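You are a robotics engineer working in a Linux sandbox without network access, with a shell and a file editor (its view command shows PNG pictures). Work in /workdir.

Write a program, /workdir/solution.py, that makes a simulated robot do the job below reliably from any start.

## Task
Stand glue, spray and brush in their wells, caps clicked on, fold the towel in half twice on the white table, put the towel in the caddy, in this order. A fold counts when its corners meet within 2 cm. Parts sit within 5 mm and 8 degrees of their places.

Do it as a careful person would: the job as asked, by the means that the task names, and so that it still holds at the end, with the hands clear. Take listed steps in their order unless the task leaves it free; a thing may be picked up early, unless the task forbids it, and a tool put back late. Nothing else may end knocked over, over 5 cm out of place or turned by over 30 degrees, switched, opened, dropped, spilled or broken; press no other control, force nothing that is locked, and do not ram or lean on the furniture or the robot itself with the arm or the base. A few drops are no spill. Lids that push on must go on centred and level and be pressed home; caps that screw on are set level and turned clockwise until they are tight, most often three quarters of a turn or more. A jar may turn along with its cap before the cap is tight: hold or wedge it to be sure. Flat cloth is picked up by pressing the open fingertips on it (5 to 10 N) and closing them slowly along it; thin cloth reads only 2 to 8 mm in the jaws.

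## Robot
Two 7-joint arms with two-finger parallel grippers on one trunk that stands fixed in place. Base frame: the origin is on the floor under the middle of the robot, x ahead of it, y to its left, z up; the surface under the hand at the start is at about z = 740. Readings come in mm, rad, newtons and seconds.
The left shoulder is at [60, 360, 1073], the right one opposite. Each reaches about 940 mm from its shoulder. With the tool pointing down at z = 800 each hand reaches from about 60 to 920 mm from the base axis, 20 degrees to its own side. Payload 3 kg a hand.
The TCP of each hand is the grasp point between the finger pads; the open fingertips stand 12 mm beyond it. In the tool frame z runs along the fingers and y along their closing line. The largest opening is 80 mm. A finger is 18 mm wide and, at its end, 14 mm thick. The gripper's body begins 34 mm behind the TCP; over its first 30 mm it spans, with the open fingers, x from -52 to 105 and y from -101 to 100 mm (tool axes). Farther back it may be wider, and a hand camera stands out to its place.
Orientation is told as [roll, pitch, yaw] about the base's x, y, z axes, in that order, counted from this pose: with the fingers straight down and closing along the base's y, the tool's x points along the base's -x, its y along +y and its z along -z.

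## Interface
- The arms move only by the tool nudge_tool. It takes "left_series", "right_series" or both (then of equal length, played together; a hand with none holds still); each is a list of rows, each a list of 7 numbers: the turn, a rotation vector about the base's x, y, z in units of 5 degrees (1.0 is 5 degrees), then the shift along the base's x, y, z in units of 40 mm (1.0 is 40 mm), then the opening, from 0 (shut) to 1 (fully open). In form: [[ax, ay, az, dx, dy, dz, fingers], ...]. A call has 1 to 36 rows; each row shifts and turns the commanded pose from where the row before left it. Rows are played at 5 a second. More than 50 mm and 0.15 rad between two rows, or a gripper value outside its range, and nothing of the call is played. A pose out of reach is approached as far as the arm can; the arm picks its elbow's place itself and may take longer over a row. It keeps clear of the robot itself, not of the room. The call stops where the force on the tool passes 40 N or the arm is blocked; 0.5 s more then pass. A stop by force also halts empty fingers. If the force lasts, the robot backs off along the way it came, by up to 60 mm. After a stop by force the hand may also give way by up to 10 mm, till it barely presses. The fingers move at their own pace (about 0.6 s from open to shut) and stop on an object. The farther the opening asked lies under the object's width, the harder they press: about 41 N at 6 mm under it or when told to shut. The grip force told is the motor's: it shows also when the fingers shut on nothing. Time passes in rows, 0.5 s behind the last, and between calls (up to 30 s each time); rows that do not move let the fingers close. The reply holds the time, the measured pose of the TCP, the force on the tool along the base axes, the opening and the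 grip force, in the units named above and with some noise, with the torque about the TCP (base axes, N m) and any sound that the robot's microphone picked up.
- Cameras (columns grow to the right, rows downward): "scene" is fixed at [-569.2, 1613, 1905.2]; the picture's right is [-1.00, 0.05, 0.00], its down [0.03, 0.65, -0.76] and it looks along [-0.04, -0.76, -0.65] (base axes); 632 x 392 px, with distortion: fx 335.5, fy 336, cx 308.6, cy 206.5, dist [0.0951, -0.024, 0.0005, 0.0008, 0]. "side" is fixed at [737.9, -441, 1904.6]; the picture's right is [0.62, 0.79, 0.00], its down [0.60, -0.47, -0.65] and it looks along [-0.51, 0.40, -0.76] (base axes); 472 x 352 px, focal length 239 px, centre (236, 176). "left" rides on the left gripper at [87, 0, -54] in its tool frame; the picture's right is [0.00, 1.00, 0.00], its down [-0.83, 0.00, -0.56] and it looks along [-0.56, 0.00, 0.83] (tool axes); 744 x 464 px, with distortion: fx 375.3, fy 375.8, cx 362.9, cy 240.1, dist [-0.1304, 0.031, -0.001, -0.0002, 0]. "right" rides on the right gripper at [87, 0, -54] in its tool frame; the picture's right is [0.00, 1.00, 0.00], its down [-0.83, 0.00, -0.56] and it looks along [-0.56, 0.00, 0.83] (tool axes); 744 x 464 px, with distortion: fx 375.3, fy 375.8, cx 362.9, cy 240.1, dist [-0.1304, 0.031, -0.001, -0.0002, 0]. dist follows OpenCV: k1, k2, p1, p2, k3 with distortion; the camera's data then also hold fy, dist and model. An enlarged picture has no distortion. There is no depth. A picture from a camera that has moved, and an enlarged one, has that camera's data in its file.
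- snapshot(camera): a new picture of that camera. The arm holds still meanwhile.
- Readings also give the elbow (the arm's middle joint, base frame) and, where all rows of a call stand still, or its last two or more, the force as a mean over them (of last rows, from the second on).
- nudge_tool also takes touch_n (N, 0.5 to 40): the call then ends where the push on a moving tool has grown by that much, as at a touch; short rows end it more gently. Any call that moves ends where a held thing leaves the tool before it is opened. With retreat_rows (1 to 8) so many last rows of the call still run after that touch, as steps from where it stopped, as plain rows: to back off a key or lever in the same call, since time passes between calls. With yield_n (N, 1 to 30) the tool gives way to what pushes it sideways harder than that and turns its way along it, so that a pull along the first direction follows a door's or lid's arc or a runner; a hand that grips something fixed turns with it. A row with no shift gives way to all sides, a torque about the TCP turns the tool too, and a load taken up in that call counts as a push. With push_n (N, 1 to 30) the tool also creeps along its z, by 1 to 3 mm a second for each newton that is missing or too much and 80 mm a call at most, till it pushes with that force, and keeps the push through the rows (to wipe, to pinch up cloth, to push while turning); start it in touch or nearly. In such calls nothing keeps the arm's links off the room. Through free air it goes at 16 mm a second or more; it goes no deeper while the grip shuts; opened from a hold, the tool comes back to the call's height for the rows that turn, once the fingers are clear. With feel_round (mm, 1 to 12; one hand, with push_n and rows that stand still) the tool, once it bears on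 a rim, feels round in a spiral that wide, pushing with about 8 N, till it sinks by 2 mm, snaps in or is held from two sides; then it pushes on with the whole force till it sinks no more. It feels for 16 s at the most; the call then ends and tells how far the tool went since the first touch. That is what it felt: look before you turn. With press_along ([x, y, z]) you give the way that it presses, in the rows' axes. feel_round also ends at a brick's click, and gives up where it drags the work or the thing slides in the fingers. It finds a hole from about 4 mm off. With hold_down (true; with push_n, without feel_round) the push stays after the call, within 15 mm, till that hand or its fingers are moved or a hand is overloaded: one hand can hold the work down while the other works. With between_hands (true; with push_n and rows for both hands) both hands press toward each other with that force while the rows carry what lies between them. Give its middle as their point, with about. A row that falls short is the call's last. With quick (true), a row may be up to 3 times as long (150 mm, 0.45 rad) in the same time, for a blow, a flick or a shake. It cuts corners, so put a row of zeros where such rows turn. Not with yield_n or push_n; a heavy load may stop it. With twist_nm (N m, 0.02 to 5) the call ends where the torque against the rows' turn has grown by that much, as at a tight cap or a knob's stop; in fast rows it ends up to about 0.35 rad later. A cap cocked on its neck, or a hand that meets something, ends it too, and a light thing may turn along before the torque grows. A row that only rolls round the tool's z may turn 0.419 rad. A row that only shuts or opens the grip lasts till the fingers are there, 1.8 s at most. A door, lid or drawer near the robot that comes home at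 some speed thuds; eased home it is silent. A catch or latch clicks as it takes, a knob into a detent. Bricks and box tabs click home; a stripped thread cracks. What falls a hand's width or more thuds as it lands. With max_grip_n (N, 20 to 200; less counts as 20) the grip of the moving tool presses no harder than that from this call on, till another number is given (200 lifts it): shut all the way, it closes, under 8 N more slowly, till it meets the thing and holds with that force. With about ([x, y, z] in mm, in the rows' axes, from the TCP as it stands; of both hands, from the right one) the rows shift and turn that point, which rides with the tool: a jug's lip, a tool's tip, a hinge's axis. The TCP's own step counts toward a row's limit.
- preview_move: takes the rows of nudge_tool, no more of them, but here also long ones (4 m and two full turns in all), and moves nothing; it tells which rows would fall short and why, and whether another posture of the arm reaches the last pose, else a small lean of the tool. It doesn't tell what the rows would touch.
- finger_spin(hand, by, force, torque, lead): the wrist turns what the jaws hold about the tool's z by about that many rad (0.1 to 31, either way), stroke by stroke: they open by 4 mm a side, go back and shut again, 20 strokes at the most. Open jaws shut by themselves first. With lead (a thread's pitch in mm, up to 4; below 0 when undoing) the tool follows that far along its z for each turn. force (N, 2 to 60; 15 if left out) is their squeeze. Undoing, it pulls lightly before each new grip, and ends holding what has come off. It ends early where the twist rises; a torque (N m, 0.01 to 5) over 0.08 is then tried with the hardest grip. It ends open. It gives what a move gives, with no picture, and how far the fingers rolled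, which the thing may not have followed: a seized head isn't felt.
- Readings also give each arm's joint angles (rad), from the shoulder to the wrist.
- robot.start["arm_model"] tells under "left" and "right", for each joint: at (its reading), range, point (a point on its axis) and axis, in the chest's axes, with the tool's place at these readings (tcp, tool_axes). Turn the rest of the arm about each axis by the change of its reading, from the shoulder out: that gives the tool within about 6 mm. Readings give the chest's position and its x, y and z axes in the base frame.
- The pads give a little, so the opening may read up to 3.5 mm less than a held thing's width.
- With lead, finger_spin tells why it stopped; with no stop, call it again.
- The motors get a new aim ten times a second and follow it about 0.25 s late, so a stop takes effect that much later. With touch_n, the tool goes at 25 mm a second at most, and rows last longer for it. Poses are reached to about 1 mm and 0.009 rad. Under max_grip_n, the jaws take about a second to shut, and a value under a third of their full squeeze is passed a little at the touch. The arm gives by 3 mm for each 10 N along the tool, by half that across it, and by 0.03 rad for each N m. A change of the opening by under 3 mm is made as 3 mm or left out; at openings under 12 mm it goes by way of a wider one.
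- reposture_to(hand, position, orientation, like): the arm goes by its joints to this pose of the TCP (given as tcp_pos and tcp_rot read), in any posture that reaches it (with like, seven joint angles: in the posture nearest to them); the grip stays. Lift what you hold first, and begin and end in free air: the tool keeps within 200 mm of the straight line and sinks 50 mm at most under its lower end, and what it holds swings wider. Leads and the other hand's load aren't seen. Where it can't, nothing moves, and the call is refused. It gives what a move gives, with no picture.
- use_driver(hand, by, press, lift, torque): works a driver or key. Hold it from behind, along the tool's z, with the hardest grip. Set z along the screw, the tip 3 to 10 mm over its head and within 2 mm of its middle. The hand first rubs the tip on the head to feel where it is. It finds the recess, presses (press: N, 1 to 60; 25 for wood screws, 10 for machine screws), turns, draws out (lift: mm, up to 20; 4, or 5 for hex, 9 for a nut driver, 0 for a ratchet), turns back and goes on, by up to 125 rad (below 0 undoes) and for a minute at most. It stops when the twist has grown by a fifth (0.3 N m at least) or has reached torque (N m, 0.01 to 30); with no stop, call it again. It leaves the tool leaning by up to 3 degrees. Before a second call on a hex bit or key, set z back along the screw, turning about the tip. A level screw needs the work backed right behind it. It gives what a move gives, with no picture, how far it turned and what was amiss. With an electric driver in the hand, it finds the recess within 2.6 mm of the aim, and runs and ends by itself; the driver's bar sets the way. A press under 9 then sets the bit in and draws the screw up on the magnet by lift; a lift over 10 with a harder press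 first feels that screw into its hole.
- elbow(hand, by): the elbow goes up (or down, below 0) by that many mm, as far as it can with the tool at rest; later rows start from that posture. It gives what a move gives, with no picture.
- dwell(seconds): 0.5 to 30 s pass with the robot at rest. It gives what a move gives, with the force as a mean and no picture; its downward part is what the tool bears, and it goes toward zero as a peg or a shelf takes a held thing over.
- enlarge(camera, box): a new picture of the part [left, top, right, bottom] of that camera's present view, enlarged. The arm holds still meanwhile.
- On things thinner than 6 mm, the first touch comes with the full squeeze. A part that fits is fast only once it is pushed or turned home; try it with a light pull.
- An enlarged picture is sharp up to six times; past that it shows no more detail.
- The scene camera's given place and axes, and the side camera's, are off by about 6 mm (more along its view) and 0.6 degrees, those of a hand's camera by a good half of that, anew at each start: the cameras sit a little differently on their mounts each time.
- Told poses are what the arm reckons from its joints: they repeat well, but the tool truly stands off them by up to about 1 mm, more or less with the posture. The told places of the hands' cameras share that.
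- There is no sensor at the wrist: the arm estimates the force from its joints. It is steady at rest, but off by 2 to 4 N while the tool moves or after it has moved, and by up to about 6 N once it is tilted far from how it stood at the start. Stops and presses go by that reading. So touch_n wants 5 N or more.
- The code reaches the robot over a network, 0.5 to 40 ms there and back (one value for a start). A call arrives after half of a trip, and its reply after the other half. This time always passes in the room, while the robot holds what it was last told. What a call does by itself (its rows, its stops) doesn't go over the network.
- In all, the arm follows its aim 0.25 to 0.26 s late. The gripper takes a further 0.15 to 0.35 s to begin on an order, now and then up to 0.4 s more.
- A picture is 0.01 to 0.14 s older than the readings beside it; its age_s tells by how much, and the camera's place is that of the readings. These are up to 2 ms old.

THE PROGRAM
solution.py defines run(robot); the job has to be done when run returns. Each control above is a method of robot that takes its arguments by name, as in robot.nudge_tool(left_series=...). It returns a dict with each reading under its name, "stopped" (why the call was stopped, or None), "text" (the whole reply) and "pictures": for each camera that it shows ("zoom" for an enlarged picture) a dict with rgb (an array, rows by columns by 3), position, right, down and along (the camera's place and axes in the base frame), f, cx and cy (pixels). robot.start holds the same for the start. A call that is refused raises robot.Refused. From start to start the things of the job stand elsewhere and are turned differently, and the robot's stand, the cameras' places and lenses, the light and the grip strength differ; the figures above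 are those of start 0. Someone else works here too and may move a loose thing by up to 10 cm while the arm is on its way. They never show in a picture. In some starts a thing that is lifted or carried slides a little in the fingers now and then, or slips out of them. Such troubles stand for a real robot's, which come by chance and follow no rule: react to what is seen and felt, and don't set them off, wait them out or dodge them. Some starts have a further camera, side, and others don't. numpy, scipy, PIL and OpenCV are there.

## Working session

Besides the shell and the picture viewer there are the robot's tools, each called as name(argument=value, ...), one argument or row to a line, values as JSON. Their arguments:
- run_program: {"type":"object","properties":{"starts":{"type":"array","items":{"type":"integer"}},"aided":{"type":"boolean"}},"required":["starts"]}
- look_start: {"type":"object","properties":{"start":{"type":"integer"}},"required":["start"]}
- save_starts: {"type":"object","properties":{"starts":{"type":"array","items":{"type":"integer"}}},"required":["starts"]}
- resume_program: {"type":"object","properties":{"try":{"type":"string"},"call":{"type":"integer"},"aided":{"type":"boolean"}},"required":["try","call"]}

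Start 0 reads:
time: 0.0
left_tcp_pos: [550.8, 260.1, 990.7]
left_tcp_rot: [-0.002, 0.0, 0.0]
left_wrist_force: [0.0, 0.0, 0.0]
left_moment: [0.0, 0.0, 0.0]
left_gripper_width: 80.1
left_grip_force: 0.0
left_joint angles: [0.075, -0.035, 0.126, 2.335, 0.007, 0.841, 0.195]
left_elbow: [130.0, 344.0, 1391.9]
right_tcp_pos: [501.5, -169.9, 1072.6]
right_tcp_rot: [-0.004, -0.002, -0.007]
right_wrist_force: [0.0, 0.0, 0.0]
right_moment: [0.0, 0.0, 0.0]
right_gripper_width: 80.1
right_grip_force: 0.1
right_joint angles: [0.309, -0.199, 0.094, 2.29, 0.017, 1.051, 0.4]
right_elbow: [75.1, -346.9, 1398.9]
chest position: [0.0, 0.2, 1072.9]
chest axes: [[1.0, 0.0, 0.0], [0.0, 1.0, 0.0], [0.0, 0.0, 1.0]]
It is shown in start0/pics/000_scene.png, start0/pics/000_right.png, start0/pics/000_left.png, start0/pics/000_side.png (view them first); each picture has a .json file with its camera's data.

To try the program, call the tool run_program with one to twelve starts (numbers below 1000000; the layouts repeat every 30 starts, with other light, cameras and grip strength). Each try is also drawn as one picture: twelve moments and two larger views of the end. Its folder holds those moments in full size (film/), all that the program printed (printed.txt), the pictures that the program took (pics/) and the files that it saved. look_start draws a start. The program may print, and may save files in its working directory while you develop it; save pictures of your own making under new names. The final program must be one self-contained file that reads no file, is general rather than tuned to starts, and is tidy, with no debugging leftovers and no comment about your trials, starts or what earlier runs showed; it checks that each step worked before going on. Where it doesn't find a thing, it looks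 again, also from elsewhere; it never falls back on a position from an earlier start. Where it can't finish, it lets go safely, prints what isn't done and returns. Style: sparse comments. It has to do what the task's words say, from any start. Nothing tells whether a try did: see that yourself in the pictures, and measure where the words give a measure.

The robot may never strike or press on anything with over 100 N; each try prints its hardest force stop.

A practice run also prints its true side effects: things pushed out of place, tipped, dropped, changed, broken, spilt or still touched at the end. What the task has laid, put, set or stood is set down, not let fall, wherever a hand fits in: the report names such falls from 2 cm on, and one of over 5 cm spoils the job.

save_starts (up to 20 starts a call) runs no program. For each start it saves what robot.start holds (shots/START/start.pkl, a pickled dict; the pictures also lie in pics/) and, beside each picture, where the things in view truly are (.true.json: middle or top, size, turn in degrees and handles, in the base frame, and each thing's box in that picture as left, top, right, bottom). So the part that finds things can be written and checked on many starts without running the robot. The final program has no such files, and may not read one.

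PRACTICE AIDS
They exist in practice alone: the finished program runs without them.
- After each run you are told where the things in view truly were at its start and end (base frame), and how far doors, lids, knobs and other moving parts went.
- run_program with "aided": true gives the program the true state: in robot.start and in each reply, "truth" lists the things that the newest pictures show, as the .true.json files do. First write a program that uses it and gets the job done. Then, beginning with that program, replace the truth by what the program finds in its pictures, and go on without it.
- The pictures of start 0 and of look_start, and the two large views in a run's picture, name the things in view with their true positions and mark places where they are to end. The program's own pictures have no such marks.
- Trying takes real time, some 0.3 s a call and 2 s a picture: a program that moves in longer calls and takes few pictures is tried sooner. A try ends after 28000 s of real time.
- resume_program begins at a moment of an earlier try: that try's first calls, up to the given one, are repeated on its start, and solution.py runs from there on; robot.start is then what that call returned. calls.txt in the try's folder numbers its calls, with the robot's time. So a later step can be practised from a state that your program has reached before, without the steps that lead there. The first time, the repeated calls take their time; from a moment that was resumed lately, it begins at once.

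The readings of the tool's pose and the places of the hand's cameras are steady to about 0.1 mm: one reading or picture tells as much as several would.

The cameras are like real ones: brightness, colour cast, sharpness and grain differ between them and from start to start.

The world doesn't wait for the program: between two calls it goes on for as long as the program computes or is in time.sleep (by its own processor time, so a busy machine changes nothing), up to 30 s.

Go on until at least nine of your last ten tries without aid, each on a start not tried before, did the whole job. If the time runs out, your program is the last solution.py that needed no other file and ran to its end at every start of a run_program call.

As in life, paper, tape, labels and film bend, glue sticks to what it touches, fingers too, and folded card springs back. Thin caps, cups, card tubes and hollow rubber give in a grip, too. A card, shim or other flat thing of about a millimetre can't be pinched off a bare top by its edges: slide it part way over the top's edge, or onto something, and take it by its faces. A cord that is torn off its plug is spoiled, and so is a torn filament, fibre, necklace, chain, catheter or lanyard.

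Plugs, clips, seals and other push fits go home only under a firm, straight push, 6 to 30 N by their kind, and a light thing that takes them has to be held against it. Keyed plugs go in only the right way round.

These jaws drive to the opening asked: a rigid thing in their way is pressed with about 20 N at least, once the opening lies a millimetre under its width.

```bash
cd /workdir; ls -laR . | head -50; nproc; free -g; python3 -c "import numpy, scipy, cv2, PIL; print(numpy.__version__, scipy.__version__, cv2.__version__, PIL.__version__)"; python3 --version; pip list 2>/dev/null
```

```text
.:
total 16
drwxr-xr-x  4 agent agent 4096 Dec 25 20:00 .
drwxr-xr-x 22 root  root  4096 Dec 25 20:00 ..
drwxr-xr-x  2 agent agent 4096 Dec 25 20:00 pics
drwxr-xr-x  3 agent agent 4096 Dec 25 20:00 start0

./pics:
total 8
drwxr-xr-x 2 agent agent 4096 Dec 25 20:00 .
drwxr-xr-x 4 agent agent 4096 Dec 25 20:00 ..

./start0:
total 12
drwxr-xr-x 3 agent agent 4096 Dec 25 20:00 .
drwxr-xr-x 4 agent agent 4096 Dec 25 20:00 ..
drwxr-xr-x 2 agent agent 4096 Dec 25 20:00 pics

./start0/pics:
total 1684
drwxr-xr-x 2 agent agent   4096 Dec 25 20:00 .
drwxr-xr-x 3 agent agent   4096 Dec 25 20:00 ..
-rw-r--r-- 1 agent agent    270 Jan  1  1970 000_left.json
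-rw-r--r-- 1 agent agent 503225 Jan  1  1970 000_left.png
-rw-r--r-- 1 agent agent    273 Jan  1  1970 000_right.json
-rw-r--r-- 1 agent agent 516644 Jan  1  1970 000_right.png
-rw-r--r-- 1 agent agent    274 Jan  1  1970 000_scene.json
-rw-r--r-- 1 agent agent 385811 Jan  1  1970 000_scene.png
-rw-r--r-- 1 agent agent    196 Jan  1  1970 000_side.json
-rw-r--r-- 1 agent agent 286643 Jan  1  1970 000_side.png
2
               total        used        free      shared  buff/cache   available
Mem:               3           0           3           0           0           3
Swap:              0           0           0
2.3.5 1.16.1 4.12.0 12.3.0
Python 3.13.15
```

View /workdir/start0/pics/000_scene.png

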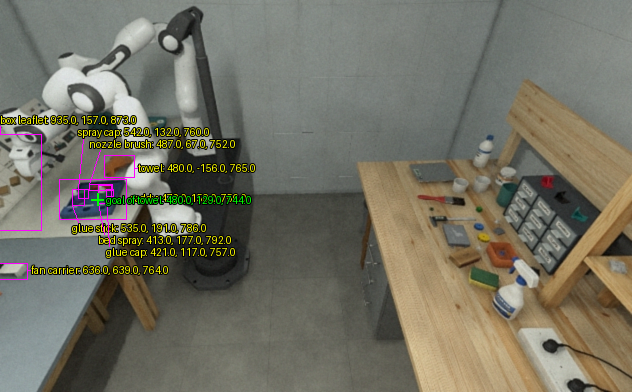

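View /workdir/start0/pics/000_right.png

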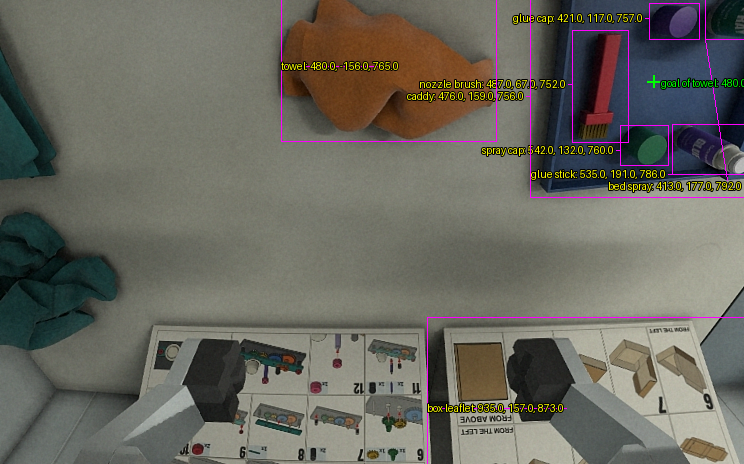

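View /workdir/start0/pics/000_left.png

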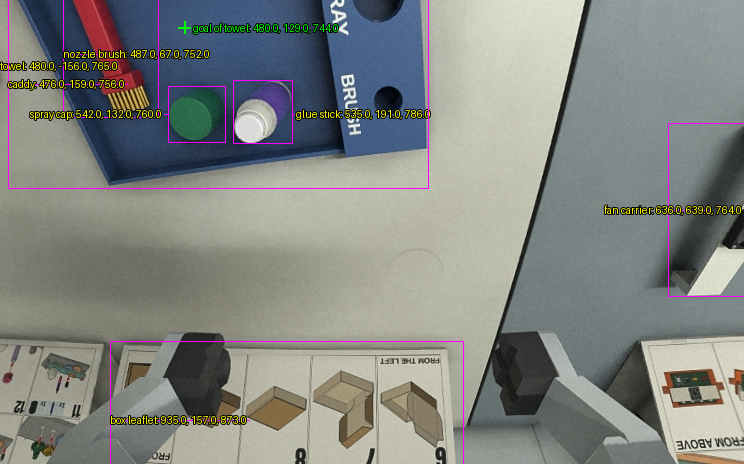

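View /workdir/start0/pics/000_side.png

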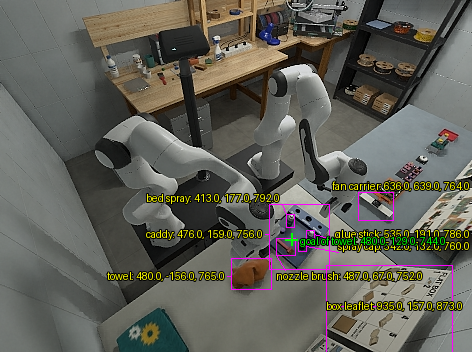

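save_starts(
  starts=[0,1,2,3,4,5,6,7,8,9,10,11,12,13,14,15,16,17,18,19],
)

```text
shots/0: start.pkl, pics/000_scene.true.json, pics/000_right.true.json, pics/000_left.true.json, pics/000_side.true.json
shots/1: start.pkl, pics/000_scene.true.json, pics/000_right.true.json, pics/000_left.true.json, pics/000_side.true.json
shots/2: start.pkl, pics/000_scene.true.json, pics/000_right.true.json, pics/000_left.true.json, pics/000_side.true.json
shots/3: start.pkl, pics/000_scene.true.json, pics/000_right.true.json, pics/000_left.true.json, pics/000_side.true.json
shots/4: start.pkl, pics/000_scene.true.json, pics/000_right.true.json, pics/000_left.true.json, pics/000_side.true.json
shots/5: start.pkl, pics/000_scene.true.json, pics/000_right.true.json, pics/000_left.true.json, pics/000_side.true.json
shots/6: start.pkl, pics/000_scene.true.json, pics/000_right.true.json, pics/000_left.true.json, pics/000_side.true.json
shots/7: start.pkl, pics/000_scene.true.json, pics/000_right.true.json, pics/000_left.true.json, pics/000_side.true.json
shots/8: start.pkl, pics/000_scene.true.json, pics/000_right.true.json, pics/000_left.true.json, pics/000_side.true.json
shots/9: start.pkl, pics/000_scene.true.json, pics/000_right.true.json, pics/000_left.true.json, pics/000_side.true.json
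shots/10: start.pkl, pics/000_scene.true.json, pics/000_right.true.json, pics/000_left.true.json, pics/000_side.true.json
shots/11: start.pkl, pics/000_scene.true.json, pics/000_right.true.json, pics/000_left.true.json, pics/000_side.true.json
shots/12: start.pkl, pics/000_scene.true.json, pics/000_right.true.json, pics/000_left.true.json, pics/000_side.true.json
shots/13: start.pkl, pics/000_scene.true.json, pics/000_right.true.json, pics/000_left.true.json, pics/000_side.true.json
shots/14: start.pkl, pics/000_scene.true.json, pics/000_right.true.json, pics/000_left.true.json, pics/000_side.true.json
shots/15: start.pkl, pics/000_scene.true.json, pics/000_right.true.json, pics/000_left.true.json, pics/000_side.true.json
shots/16: start.pkl, pics/000_scene.true.json, pics/000_right.true.json, pics/000_left.true.json, pics/000_side.true.json
shots/17: start.pkl, pics/000_scene.true.json, pics/000_right.true.json, pics/000_left.true.json, pics/000_side.true.json
shots/18: start.pkl, pics/000_scene.true.json, pics/000_right.true.json, pics/000_left.true.json, pics/000_side.true.json
shots/19: start.pkl, pics/000_scene.true.json, pics/000_right.true.json, pics/000_left.true.json, pics/000_side.true.json
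```

```bash
cd /workdir; cat start0/pics/*.json; ls -R shots | head -40; cat shots/0/pics/*left*.true.json
```

```text
{"position": [464.6, 260.8, 1044.2], "right": [-0.0007, 1.0, -0.0018], "down": [0.8271, 0.0016, 0.562], "along": [0.562, -0.0012, -0.8271], "f": 375.3, "cx": 362.9, "cy": 240.1, "fy": 375.8, "dist": [-0.1304, 0.031, -0.001, -0.0002, 0], "model": "radial", "age_s": 0.14}{"position": [415.3, -168.9, 1126.0], "right": [0.006, 1.0, -0.0044], "down": [0.8269, -0.0025, 0.5623], "along": [0.5623, -0.0071, -0.8269], "f": 375.3, "cx": 362.9, "cy": 240.1, "fy": 375.8, "dist": [-0.1304, 0.031, -0.001, -0.0002, 0], "model": "radial", "age_s": 0.108}{"position": [-569.2, 1613.0, 1905.2], "right": [-0.9988, 0.0493, 0.0], "down": [0.0318, 0.6456, -0.763], "along": [-0.0376, -0.7621, -0.6463], "f": 335.5, "cx": 308.6, "cy": 206.5, "fy": 336.0, "dist": [0.0951, -0.024, 0.0005, 0.0008, 0], "model": "radial", "age_s": 0.123}{"position": [737.9, -441.0, 1904.6], "right": [0.6186, 0.7857, 0.0], "down": [0.5973, -0.4702, -0.6497], "along": [-0.5105, 0.4019, -0.7602], "f": 238.8, "cx": 236.0, "cy": 176.0, "age_s": 0.131}shots:
0
1
10
11
12
13
14
15
16
17
18
19
2
3
4
5
6
7
8
9

shots/0:
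pics
start.pkl

shots/0/pics:
000_left.json
000_left.png
000_left.true.json
000_right.json
000_right.png
000_right.true.json
000_scene.json
000_scene.png
000_scene.true.json
000_side.json
000_side.png
000_side.true.json

{"time_s": 0.0, "things": [{"name": "glue stick", "centre": [535.0, 191.0, 786.0], "size": [26.0, 26.0, 84.0], "yaw": 7.0, "tilt": 0, "foot_top_z": [744.0, 828.0], "box": [233, 80, 292, 143]}, {"name": "bed spray", "centre": [413.0, 177.0, 792.0], "size": [33.0, 33.0, 96.0], "yaw": 7.0, "tilt": 0, "foot_top_z": [744.0, 840.0]}, {"name": "nozzle brush", "centre": [487.0, 67.0, 752.0], "size": [30.0, 16.0, 103.0], "yaw": 97.0, "tilt": 90, "foot_top_z": [744.0, 760.0], "box": [63, -12, 158, 117]}, {"name": "glue cap", "centre": [421.0, 117.0, 757.0], "size": [26.0, 26.0, 27.0], "yaw": 7.0, "tilt": 0, "foot_top_z": [744.0, 771.0]}, {"name": "spray cap", "centre": [542.0, 132.0, 760.0], "size": [33.0, 33.0, 32.0], "yaw": 7.0, "tilt": 0, "foot_top_z": [744.0, 776.0], "box": [168, 86, 225, 142]}, {"name": "towel", "centre": [480.0, -156.0, 765.0], "corners": [[407.0, -207.0, 741.0], [498.0, -250.0, 758.0], [510.0, -47.0, 748.0], [465.0, -49.0, 741.0]], "top_z": 810.0, "own_corners": [[434.0, -187.0, 760.0], [498.0, -250.0, 758.0], [407.0, -207.0, 741.0], [508.0, -67.0, 741.0]], "lies_open": 0.18, "box": [-25, 31, -2, 85]}, {"name": "white table", "top": [646.0, -183.0, 740.0], "size": [1213.0, 790.0], "yaw": -90.0}, {"name": "caddy", "top": [480.0, 129.0, 744.0], "size": [208.0, 208.0], "yaw": 7.0}, {"name": "caddy", "centre": [476.0, 159.0, 756.0], "size": [220.0, 280.0, 32.0], "yaw": 7.0, "tilt": 0, "foot_top_z": [740.0, 772.0], "box": [8, -20, 428, 188]}, {"name": "box leaflet", "centre": [935.0, 157.0, 873.0], "size": [420.0, 193.0, 265.0], "yaw": -90.0, "tilt":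 0, "foot_top_z": [740.0, 1005.0], "box": [110, 341, 463, 497]}, {"name": "fan carrier", "centre": [636.0, 639.0, 764.0], "size": [180.0, 44.0, 48.0], "yaw": 0.0, "tilt": 0, "foot_top_z": [740.0, 788.0], "box": [668, 123, 753, 296]}]}
```

save_starts(
  starts=[20,21,22,23,24,25,26,27,28,29],
)

```text
shots/20: start.pkl, pics/000_scene.true.json, pics/000_right.true.json, pics/000_left.true.json, pics/000_side.true.json
shots/21: start.pkl, pics/000_scene.true.json, pics/000_right.true.json, pics/000_left.true.json, pics/000_side.true.json
shots/22: start.pkl, pics/000_scene.true.json, pics/000_right.true.json, pics/000_left.true.json, pics/000_side.true.json
shots/23: start.pkl, pics/000_scene.true.json, pics/000_right.true.json, pics/000_left.true.json, pics/000_side.true.json
shots/24: start.pkl, pics/000_scene.true.json, pics/000_right.true.json, pics/000_left.true.json, pics/000_side.true.json
shots/25: start.pkl, pics/000_scene.true.json, pics/000_right.true.json, pics/000_left.true.json, pics/000_side.true.json
shots/26: start.pkl, pics/000_scene.true.json, pics/000_right.true.json, pics/000_left.true.json, pics/000_side.true.json
shots/27: start.pkl, pics/000_scene.true.json, pics/000_right.true.json, pics/000_left.true.json, pics/000_side.true.json
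shots/28: start.pkl, pics/000_scene.true.json, pics/000_right.true.json, pics/000_left.true.json, pics/000_side.true.json
shots/29: start.pkl, pics/000_scene.true.json, pics/000_right.true.json, pics/000_left.true.json, pics/000_side.true.json
```

```bash
cd /workdir; python3 -c "
import pickle, json, glob
s=pickle.load(open('shots/0/start.pkl','rb'))
for k,v in s.items():
    if k=='pictures':
        for c,p in v.items(): print(c,{a:(b.shape if a=='rgb' else b) for a,b in p.items()})
    else: print(k,':',v)
for i in range(20):
    th={}
    for f in glob.glob(f'shots/{i}/pics/*.true.json'):
        for t in json.load(open(f))['things']:
            th[t['name']+('T' if 'top' in t else '')]=t
    print('---',i)
    for n,t in th.items():
        t=dict(t); t.pop('box',None); t.pop('name')
        print('  ',n,json.dumps(t).replace('.0','').replace('\"',''))
" | head -130
```

```text
stopped : None
text : time: 0.0
left_tcp_pos: [550.8, 260.1, 990.7]
left_tcp_rot: [-0.002, 0.0, 0.0]
left_wrist_force: [0.0, 0.0, 0.0]
left_moment: [0.0, 0.0, 0.0]
left_gripper_width: 80.1
left_grip_force: 0.0
left_joint angles: [0.075, -0.035, 0.126, 2.335, 0.007, 0.841, 0.195]
left_elbow: [130.0, 344.0, 1391.9]
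right_tcp_pos: [501.5, -169.9, 1072.6]
right_tcp_rot: [-0.004, -0.002, -0.007]
right_wrist_force: [0.0, 0.0, 0.0]
right_moment: [0.0, 0.0, 0.0]
right_gripper_width: 80.1
right_grip_force: 0.1
right_joint angles: [0.309, -0.199, 0.094, 2.29, 0.017, 1.051, 0.4]
right_elbow: [75.1, -346.9, 1398.9]
chest position: [0.0, 0.2, 1072.9]
chest axes: [[1.0, 0.0, 0.0], [0.0, 1.0, 0.0], [0.0, 0.0, 1.0]]
time : 0.0
left_tcp_pos : [550.8, 260.1, 990.7]
left_tcp_rot : [-0.002, 0.0, 0.0]
left_wrist_force : [0.0, 0.0, 0.0]
left_moment : [0.0, 0.0, 0.0]
left_gripper_width : 80.1
left_grip_force : 0.0
left_joint angles : [0.075, -0.035, 0.126, 2.335, 0.007, 0.841, 0.195]
left_elbow : [130.0, 344.0, 1391.9]
right_tcp_pos : [501.5, -169.9, 1072.6]
right_tcp_rot : [-0.004, -0.002, -0.007]
right_wrist_force : [0.0, 0.0, 0.0]
right_moment : [0.0, 0.0, 0.0]
right_gripper_width : 80.1
right_grip_force : 0.1
right_joint angles : [0.309, -0.199, 0.094, 2.29, 0.017, 1.051, 0.4]
right_elbow : [75.1, -346.9, 1398.9]
chest position : [0.0, 0.2, 1072.9]
chest axes : [[1.0, 0.0, 0.0], [0.0, 1.0, 0.0], [0.0, 0.0, 1.0]]
scene {'position': array([-569.2, 1613. , 1905.2]), 'right': array([-0.9988,  0.0493,  0.    ]), 'down': array([ 0.0318,  0.6456, -0.763 ]), 'along': array([-0.0376, -0.7621, -0.6463]), 'f': 335.5, 'cx': 308.6, 'cy': 206.5, 'fy': 336.0, 'dist': array([ 0.0951, -0.024 ,  0.0005,  0.0008,  0.    ]), 'model': 'radial', 'age_s': 0.123, 'rgb': (392, 632, 3)}
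right {'position': array([ 415.3, -168.9, 1126. ]), 'right': array([ 0.006 ,  1.    , -0.0044]), 'down': array([ 0.8269, -0.0025,  0.5623]), 'along': array([ 0.5623, -0.0071, -0.8269]), 'f': 375.3, 'cx': 362.9, 'cy': 240.1, 'fy': 375.8, 'dist': array([-0.1304,  0.031 , -0.001 , -0.0002,  0.    ]), 'model': 'radial', 'age_s': 0.108, 'rgb': (464, 744, 3)}
left {'position': array([ 464.6,  260.8, 1044.2]), 'right': array([-7.0e-04,  1.0e+00, -1.8e-03]), 'down': array([0.8271, 0.0016, 0.562 ]), 'along': array([ 0.562 , -0.0012, -0.8271]), 'f': 375.3, 'cx': 362.9, 'cy': 240.1, 'fy': 375.8, 'dist': array([-0.1304,  0.031 , -0.001 , -0.0002,  0.    ]), 'model': 'radial', 'age_s': 0.14, 'rgb': (464, 744, 3)}
side {'position': array([ 737.9, -441. , 1904.6]), 'right': array([0.6186, 0.7857, 0.    ]), 'down': array([ 0.5973, -0.4702, -0.6497]), 'along': array([-0.5105,  0.4019, -0.7602]), 'f': 238.8, 'cx': 236.0, 'cy': 176.0, 'age_s': 0.131, 'rgb': (352, 472, 3)}
arm_model : {'left': {'at': [0.07453, -0.03526, 0.12531, 2.33438, 0.00733, 0.84107, 0.19548], 'range': [[-2.86234, 2.86234], [-1.72788, 1.72788], [-2.86234, 2.86234], [0.10472, 3.03687], [-2.86234, 2.86234], [-0.57596, 3.12414], [-3.64774, 2.07694]], 'point': [[60.0, 360.0, 0.0], [60.0, 360.0, 0.0], [48.9, 360.8, 315.8], [129.7, 344.5, 318.7], [464.5, 277.5, 124.5], [464.5, 277.5, 124.5], [550.9, 260.4, 17.6]], 'axis': [[0.0, 0.0, -1.0], [0.0745, 0.9972, 0.0], [0.0351, -0.0026, -0.9994], [0.1984, 0.9801, 0.0044], [-0.7318, 0.1452, 0.6659], [0.1936, 0.9811, -0.0011], [-0.0008, 0.0012, 1.0]], 'slides': [False, False, False, False, False, False, False], 'tcp': [551.0, 260.2, -82.4], 'tool_axes': [[-1.0, -0.0006, -0.0008], [-0.0006, 1.0, -0.0012], [0.0008, -0.0012, -1.0]]}, 'right': {'at': [0.30892, -0.19879, 0.09477, 2.28917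, 0.01728, 1.05069, 0.39968], 'range': [[-2.86234, 2.86234], [-1.72788, 1.72788], [-2.86234, 2.86234], [0.10472, 3.03687], [-2.86234, 2.86234], [-0.57596, 3.12414], [-3.64774, 2.07694]], 'point': [[60.0, -360.0, 0.0], [60.0, -360.0, 0.0], [0.5, -379.0, 309.8], [74.9, -347.1, 326.0], [420.1, -202.8, 206.6], [420.1, -202.8, 206.6], [501.5, -169.4, 99.6]], 'axis': [[0.0, 0.0, 1.0], [-0.3041, 0.9526, 0.0], [-0.1882, -0.0601, 0.9803], [-0.391, 0.9202, -0.0187], [0.8021, 0.3308, -0.4972], [-0.3832, 0.9237, -0.0037], [0.0012, -0.0035, -1.0]], 'slides': [False, False, False, False, False, False, False], 'tcp': [501.6, -169.8, -0.4], 'tool_axes': [[-1.0, 0.0065, -0.0012], [0.0065, 1.0, -0.0035], [0.0012, -0.0035, -1.0]]}}
--- 0
   glue stick {centre: [535, 191, 786], size: [26, 26, 84], yaw: 7, tilt: 0, foot_top_z: [744, 828]}
   bed spray {centre: [413, 177, 792], size: [33, 33, 96], yaw: 7, tilt: 0, foot_top_z: [744, 840]}
   nozzle brush {centre: [487, 67, 752], size: [30, 16, 103], yaw: 97, tilt: 90, foot_top_z: [744, 760]}
   glue cap {centre: [421, 117, 757], size: [26, 26, 27], yaw: 7, tilt: 0, foot_top_z: [744, 771]}
   spray cap {centre: [542, 132, 760], size: [33, 33, 32], yaw: 7, tilt: 0, foot_top_z: [744, 776]}
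   towel {centre: [480, -156, 765], corners: [[407, -207, 741], [498, -250, 758], [510, -47, 748], [465, -49, 741]], top_z: 810, own_corners: [[434, -187, 760], [498, -250, 758], [407, -207, 741], [508, -67, 741]], lies_open: 0.18}
   white tableT {top: [646, -183, 740], size: [1213, 790], yaw: -90}
   caddyT {top: [480, 129, 744], size: [208, 208], yaw: 7}
   caddy {centre: [476, 159, 756], size: [220, 280, 32], yaw: 7, tilt: 0, foot_top_z: [740, 772]}
   box leaflet {centre: [935, 157, 873], size: [420, 193, 265], yaw: -90, tilt: 0, foot_top_z: [740, 1005]}
   fan carrier {centre: [636, 639, 764], size: [180, 44, 48], yaw: 0, tilt: 0, foot_top_z: [740, 788]}
--- 1
   glue stick {centre: [380, 237, 786], size: [26, 26, 84], yaw: 127, tilt: 0, foot_top_z: [744, 828]}
   bed spray {centre: [453, 139, 792], size: [33, 33, 96], yaw: 127, tilt: 0, foot_top_z: [744, 840]}
   nozzle brush {centre: [512, 257, 752], size: [30, 16, 103], yaw: -143, tilt: 90, foot_top_z: [744, 760]}
   glue cap {centre: [501, 175, 757], size: [26, 26, 27], yaw: 127, tilt: 0, foot_top_z: [744, 771]}
   spray cap {centre: [428, 273, 760], size: [33, 33, 32], yaw: 127, tilt: 0, foot_top_z: [744, 776]}
   towel {centre: [453, -236, 766], corners: [[397, -306, 757], [463, -329, 748], [532, -163, 757], [478, -121, 741]], top_z: 808, own_corners: [[401, -241, 749], [463, -329, 748], [393, -293, 767], [478, -121, 741]], lies_open: 0.2}
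   white tableT {top: [646, -233, 740], size: [1213, 790], yaw: -90}
   caddyT {top: [461, 220, 744], size: [208, 208], yaw: 127}
   fan carrier {centre: [636, 589, 764], size: [180, 44, 48], yaw: 0, tilt: 0, foot_top_z: [740, 788]}
   caddy {centre: [437, 202, 756], size: [220, 280, 32], yaw: 127, tilt: 0, foot_top_z: [740, 772]}
--- 2
   glue stick {centre: [455, 82, 786], size: [26, 26, 84], yaw: -133, tilt: 0, foot_top_z: [744, 828]}
   bed spray {centre: [538, 171, 792], size: [33, 33, 96], yaw: -133, tilt: 0, foot_top_z: [744, 840]}
   nozzle brush {centre: [412, 208, 752], size: [30, 16, 103], yaw: -43, tilt: 90, foot_top_z: [744, 760]}
   glue cap {centre: [495, 212, 757], size: [26, 26, 27], yaw: -133, tilt: 0, foot_top_z: [744, 771]}
   spray cap {centre: [411, 123, 760], size: [33, 33, 32], yaw: -133, tilt: 0, foot_top_z: [744, 776]}
   towel {centre: [454, -276, 763], corners: [[391, -325, 768], [459, -368, 749], [555, -226, 754], [470, -143, 741]], top_z: 803, own_corners: [[396, -277, 752], [459, -368, 749], [410, -301, 795], [470, -143, 741]], lies_open: 0.25}
   white tableT {top: [646, -333, 740], size: [1213, 790], yaw: -90}
   caddyT {top: [457, 165, 744], size: [208, 208], yaw: -133}
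   caddy {centre: [479, 144, 756], size: [220, 280, 32], yaw: -133, tilt: 0, foot_top_z: [740, 772]}
   fan carrier {centre: [636, 489, 764], size: [180, 44, 48], yaw: 0, tilt: 0, foot_top_z: [740, 788]}
   winder leaflet {centre: [935, -443, 873], size: [420, 193, 265], yaw: -90, tilt: 0, foot_top_z: [740, 1005]}
   box leaflet {centre: [935, 7, 873], size: [420, 193, 265], yaw: -90, tilt: 0, foot_top_z: [740, 1005]}
--- 3
   glue stick {centre: [478, 104, 786], size: [26, 26, 84], yaw: 8, tilt: 0, foot_top_z: [744, 828]}
   bed spray {centre: [357, 88, 792], size: [33, 33, 96], yaw: 8, tilt: 0, foot_top_z: [744, 840]}
   nozzle brush {centre: [432, -21, 752], size: [30, 16, 103], yaw: 98, tilt: 90, foot_top_z: [744, 760]}
   spray cap {centre: [486, 45, 760], size: [33, 33, 32], yaw: 8, tilt: 0, foot_top_z: [744, 776]}
   towel {centre: [467, -154, 767], corners: [[400, -206, 777], [473, -250, 748], [532, -53, 767], [476, -37, 745]], top_z: 806, own_corners: [[417, -163, 741], [473, -250, 748], [400, -206, 777], [476, -37, 745]], lies_open: 0.2}
   white tableT {top: [646, -233, 740], size: [1213, 790], yaw: -90}
   caddyT {top: [424, 41, 744], size: [208, 208], yaw: 8}
   caddy {centre: [420, 71, 756], size: [220, 280, 32], yaw: 8, tilt: 0, foot_top_z: [740, 772]}
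   fan carrier {centre: [636, 589, 764], size: [180, 44, 48], yaw: 0, tilt: 0, foot_top_z: [740, 788]}
--- 4
   glue stick {centre: [444, 26, 786], size: [26, 26, 84], yaw: -97, tilt: 0, foot_top_z: [744, 828]}
   bed spray {centre: [459, 147, 792], size: [33, 33, 96], yaw: -97, tilt: 0, foot_top_z: [744, 840]}
   nozzle brush {centre: [335, 102, 752], size: [30, 16, 103], yaw: -7, tilt: 90, foot_top_z: [744, 760]}
   spray cap {centre: [384, 33, 760], size: [33, 33, 32], yaw: -97, tilt: 0, foot_top_z: [744, 776]}
   towel {centre: [459, -289, 765], corners: [[418, -366, 744], [484, -377, 757], [542, -203, 753], [448, -155, 741]], top_z: 810, own_corners: [[409, -304, 744], [484, -377, 757], [405, -321, 810], [448, -155, 741]], lies_open: 0.23}
   white tableT {top: [646, -333, 740], size: [1213, 790], yaw: -90}
   caddyT {top: [397, 94, 744], size: [208, 208], yaw: -97}
   fan carrier {centre: [636, 489, 764], size: [180, 44, 48], yaw: 0, tilt: 0, foot_top_z: [740, 788]}
   caddy {centre: [427, 90, 756], size: [220, 280, 32], yaw: -97, tilt: 0, foot_top_z: [740, 772]}
--- 5
   glue stick {centre: [456, 385, 786], size: [26, 26, 84], yaw: 141, tilt: 0, foot_top_z: [744, 828]}
   bed spray {centre: [551, 309, 792], size: [33, 33, 96], yaw: 141, tilt: 0, foot_top_z: [744, 840]}
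   nozzle brush {centre: [578, 438, 752], size: [30, 16, 103], yaw: -129, tilt: 90, foot_top_z: [744, 760]}
   glue cap {centre: [589, 356, 757], size: [26, 26, 27], yaw: 141, tilt: 0, foot_top_z: [744, 771]}
   spray cap {centre: [493, 432, 760], size: [33, 33, 32], yaw: 141, tilt: 0, foot_top_z: [744, 776]}
   towel {centre: [531, -126, 766], corners: [[467, -179, 744], [560, -223, 745], [558, -18, 754], [508, -9, 753]], top_z: 808, own_corners: [[486, -145, 741], [560, -223, 745], [467, -179, 744], [519, -8, 741]], lies_open: 0.19}
   white tableT {top: [696, -183, 740], size: [1213, 790], yaw: -90}
   caddyT {top: [539, 390, 744], size: [208, 208], yaw: 141}
   caddy {centre: [520, 366, 756], size: [220, 280, 32], yaw: 141, tilt: 0, foot_top_z: [740, 772]}
   fan carrier {centre: [686, 639, 764], size: [180, 44, 48], yaw: 0, tilt: 0, foot_top_z: [740, 788]}
--- 6
   glue stick {centre: [499, 169, 786], size: [26, 26, 84], yaw: 84, tilt: 0, foot_top_z: [744, 828]}
   bed spray {centre: [487, 48, 792], size: [33, 33, 96], yaw: 84, tilt: 0, foot_top_z: [744, 840]}
   nozzle brush {centre: [610, 95, 752], size: [30, 16, 103], yaw: 174, tilt: 90, foot_top_z: [744, 760]}
   glue cap {centre: [547, 42, 757], size: [26, 26, 27], yaw: 84, tilt: 0, foot_top_z: [744, 771]}
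   spray cap {centre: [559, 163, 760], size: [33, 33, 32], yaw: 84, tilt: 0, foot_top_z: [744, 776]}
   towel {centre: [477, -239, 763], corners: [[429, -192, 774], [438, -352, 768], [567, -236, 742], [549, -146, 741]], top_z: 805, own_corners: [[431, -235, 741], [445, -327, 760], [438, -352, 768], [549, -146, 741]], lies_open: 0.23}
   white tableT {top: [696, -283, 740], size: [1213, 790], yaw: -90}
   caddyT {top: [548, 102, 744], size: [208, 208], yaw: 84}
   caddy {centre: [518, 105, 756], size: [220, 280, 32], yaw: 84, tilt: 0, foot_top_z: [740, 772]}
   fan carrier {centre: [686, 539, 764], size: [180, 44, 48], yaw: 0, tilt: 0, foot_top_z: [740, 788]}
--- 7
   glue stick {centre: [396, 247, 786], size: [26, 26, 84], yaw: 165, tilt: 0, foot_top_z: [744, 828]}
   bed spray {centre: [513, 215, 792], size: [33, 33, 96], yaw: 165, tilt: 0, foot_top_z: [744, 840]}
   nozzle brush {centre: [487, 345, 752], size: [30, 16, 103], yaw: -105, tilt: 90, foot_top_z: [744, 760]}
   glue cap {centre: [529, 273, 757], size: [26, 26, 27], yaw: 165, tilt: 0, foot_top_z: [744, 771]}
   spray cap {centre: [411, 305, 760], size: [33, 33, 32], yaw: 165, tilt: 0, foot_top_z: [744, 776]}
   towel {centre: [466, -181, 764], corners: [[390, -194, 743], [460, -266, 756], [569, -127, 758], [479, -82, 741]], top_z: 805, own_corners: [[390, -194, 743], [476, -263, 741], [424, -212, 795], [479, -82, 741]], lies_open: 0.23}
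   white tableT {top: [646, -183, 740], size: [1213, 790], yaw: -90}Traceback (most recent call last):
  File "<string>", line 16, in <module>
    print('  ',n,json.dumps(t).replace('.0','').replace('"',''))
    ~~~~~^^^^^^^^^^^^^^^^^^^^^^^^^^^^^^^^^^^^^^^^^^^^^^^^^^^^^^^
BrokenPipeError: [Errno 32] Broken pipe
```

```bash
cd /workdir; mkdir -p dev view; cat > dev/truth0.py <<'E'
import pickle, json, glob, numpy as np
def things(i):
    th={}
    for f in sorted(glob.glob(f'/workdir/shots/{i}/pics/*.true.json')):
        for t in json.load(open(f))['things']:
            th[t['name']+('T' if 'top' in t else '')]=t
    return th
if __name__=='__main__':
  for i in range(30):
    th=things(i)
    s=pickle.load(open(f'shots/{i}/start.pkl','rb'))
    c=th['caddyT']; a=np.radians(c['yaw']); R=np.array([[np.cos(a),np.sin(a)],[-np.sin(a),np.cos(a)]])
    rel={n[:9]:tuple(np.round(R@(np.array(th[n]['centre'][:2])-c['top'][:2])).astype(int).tolist()) for n in ['glue stick','bed spray','nozzle brush','glue cap','spray cap'] if n in th}
    print(i,'cad',[int(v) for v in c['top'][:2]],int(c['yaw']),'tab',[int(v) for v in th['white tableT']['top']],'tow',[int(v) for v in th['towel']['centre']] if 'towel' in th else None,th.get('towel',{}).get('lies_open'),list(rel.values()),'side' in s['pictures'], [int(v) for v in s['left_tcp_pos']], [int(v) for v in s['right_tcp_pos']])
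E
python3 dev/truth0.py
python3 - <<'E'
from PIL import Image
import os
for cam in ['right','left']:
    W=Image.new('RGB',(372*5,232*6))
    for i in range(30):
        W.paste(Image.open(f'/workdir/shots/{i}/pics/000_{cam}.png').resize((372,232)),(372*(i%5),232*(i//5)))
    W.save(f'/workdir/view/all_{cam}.png')
E
```

```text
0 cad [480, 129] 7 tab [646, -183, 740] tow [480, -156, 765] 0.18 [(62, 55), (-61, 56), (-1, -62), (-60, -5), (62, -5)] True [550, 260, 990] [501, -169, 1072]
1 cad [461, 220] 127 tab [646, -233, 740] tow [453, -236, 766] 0.2 [(62, 54), (-60, 55), (-1, -63), (-60, -5), (62, -6)] True [591, 354, 1021] [568, -116, 1078]
2 cad [457, 165] -133 tab [646, -333, 740] tow [454, -276, 763] 0.25 [(62, 55), (-60, 55), (-1, -62), (-60, -4), (62, -5)] True [538, 263, 1031] [628, -271, 984]
3 cad [424, 41] 8 tab [646, -233, 740] tow [467, -154, 767] 0.2 [(62, 55), (-60, 56), (-1, -63), (62, -5)] True [556, 304, 1023] [497, -161, 1070]
4 cad [397, 94] -97 tab [646, -333, 740] tow [459, -289, 765] 0.23 [(62, 55), (-60, 55), (0, -63), (62, -5)] True [578, 280, 1068] [556, -183, 1038]
5 cad [539, 390] 141 tab [696, -183, 740] tow [531, -126, 766] 0.19 [(61, 56), (-60, 55), (0, -62), (-60, -5), (62, -4)] True [511, 475, 1053] [520, 20, 1026]
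6 cad [548, 102] 84 tab [696, -283, 740] tow [477, -239, 763] 0.23 [(62, 56), (-60, 55), (0, -62), (-60, -5), (62, -5)] True [511, 197, 993] [549, -226, 985]
7 cad [470, 284] 165 tab [646, -183, 740] tow [466, -181, 764] 0.23 [(62, 55), (-59, 56), (-1, -63), (-60, -5), (62, -5)] True [394, 360, 1056] [483, -47, 1005]
8 cad [629, 24] 1 tab [746, -283, 740] tow [586, -267, 765] 0.2 [(63, 55), (-59, 56), (-1, -63), (-60, -4), (62, -5)] True [629, 270, 1031] [465, -257, 997]
9 cad [477, 267] 85 tab [646, -183, 740] tow [431, -160, 764] 0.25 [(62, 55), (-59, 56), (-1, -62), (-60, -4), (63, -6)] True [432, 450, 1022] [657, -104, 1054]
10 cad [509, 303] 174 tab [646, -183, 740] tow [415, -184, 766] 0.18 [(63, 55), (-60, 55), (-1, -63), (-60, -4), (62, -6)] True [500, 478, 991] [480, -63, 1003]
11 cad [468, 179] -14 tab [696, -133, 740] tow [515, -121, 764] 0.22 [(61, 56), (-60, 55), (-1, -63), (62, -4)] True [545, 379, 1073] [652, -175, 1064]
12 cad [471, 236] -128 tab [696, -283, 740] tow [514, -253, 767] 0.19 [(61, 55), (-60, 54), (-1, -63), (-61, -5), (62, -5)] True [476, 254, 1079] [665, -162, 992]
13 cad [389, 223] -21 tab [646, -134, 740] tow [480, -170, 768] 0.18 [(62, 55), (-60, 55), (0, -63), (-60, -5), (62, -5)] True [401, 410, 1070] [481, -58, 1039]
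14 cad [629, 150] 69 tab [646, -233, 740] tow [466, -280, 767] 0.22 [(62, 55), (-60, 55), (0, -63), (-59, -5), (62, -5)] True [542, 267, 1037] [648, -201, 984]
15 cad [503, 101] 13 tab [646, -333, 740] tow [471, -377, 763] 0.24 [(62, 55), (-60, 55), (0, -63), (-61, -5), (61, -5)] True [522, 194, 1067] [581, -256, 986]
16 cad [461, 104] -14 tab [646, -283, 740] tow [436, -273, 767] 0.21 [(62, 55), (-60, 55), (-1, -63), (-61, -5), (61, -5)] True [484, 268, 1001] [494, -234, 1026]
17 cad [637, 154] 156 tab [746, -283, 740] tow [550, -275, 766] 0.19 [(62, 55), (-60, 56), (-1, -63), (-61, -4), (62, -5)] True [478, 231, 1053] [483, -187, 1023]
18 cad [609, 52] 75 tab [746, -333, 740] tow [586, -317, 765] 0.2 [(62, 56), (-61, 54), (-1, -63), (-61, -6), (61, -4)] True [591, 178, 987] [635, -265, 1074]
19 cad [520, 318] 163 tab [646, -233, 740] tow [439, -152, 771] 0.18 [(62, 56), (-60, 55), (0, -63), (-59, -5), (62, -4)] True [423, 358, 994] [623, -4, 1047]
20 cad [423, 280] -176 tab [646, -233, 740] tow [458, -222, 766] 0.2 [(62, 55), (-59, 55), (-1, -63), (-60, -5), (62, -5)] True [467, 366, 1046] [625, -41, 1049]
21 cad [451, 188] -127 tab [646, -233, 740] tow [437, -252, 765] 0.21 [(62, 56), (-60, 55), (0, -63), (-60, -5), (62, -4)] True [561, 317, 1089] [574, -211, 1055]
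22 cad [607, 249] 84 tab [646, -183, 740] tow [452, -137, 764] 0.18 [(62, 55), (-60, 55), (0, -62), (-60, -5), (62, -5)] True [512, 435, 1077] [651, -151, 993]
23 cad [460, 327] 163 tab [646, -134, 740] tow [434, -120, 768] 0.21 [(62, 56), (-60, 56), (-1, -63), (-60, -5), (62, -5)] True [405, 460, 1012] [572, -14, 984]
24 cad [461, 90] -20 tab [646, -283, 740] tow [457, -262, 765] 0.17 [(62, 55), (-60, 55), (0, -63), (-60, -5), (62, -5)] True [629, 270, 1010] [567, -267, 988]
25 cad [443, 211] -99 tab [646, -233, 740] tow [466, -269, 766] 0.2 [(62, 55), (-59, 55), (0, -63), (-60, -4), (62, -4)] True [521, 378, 1068] [665, -165, 1086]
26 cad [566, 139] -96 tab [746, -283, 740] tow [566, -277, 763] 0.24 [(62, 55), (-60, 55), (0, -63), (-61, -5), (62, -5)] True [573, 275, 1071] [534, -129, 1044]
27 cad [630, 152] 104 tab [646, -333, 740] tow [446, -291, 770] 0.18 [(62, 55), (-59, 55), (0, -63), (-60, -5), (63, -5)] True [518, 250, 1032] [531, -146, 994]
28 cad [626, 251] 137 tab [696, -283, 740] tow [518, -308, 765] 0.24 [(61, 54), (-60, 54), (-1, -64), (-60, -6), (61, -6)] True [511, 336, 1019] [495, -173, 984]
29 cad [517, 195] 155 tab [646, -333, 740] tow [450, -352, 766] 0.23 [(61, 55), (-61, 54), (0, -63), (-60, -6), (62, -5)] True [609, 313, 1008] [464, -222, 1050]
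```

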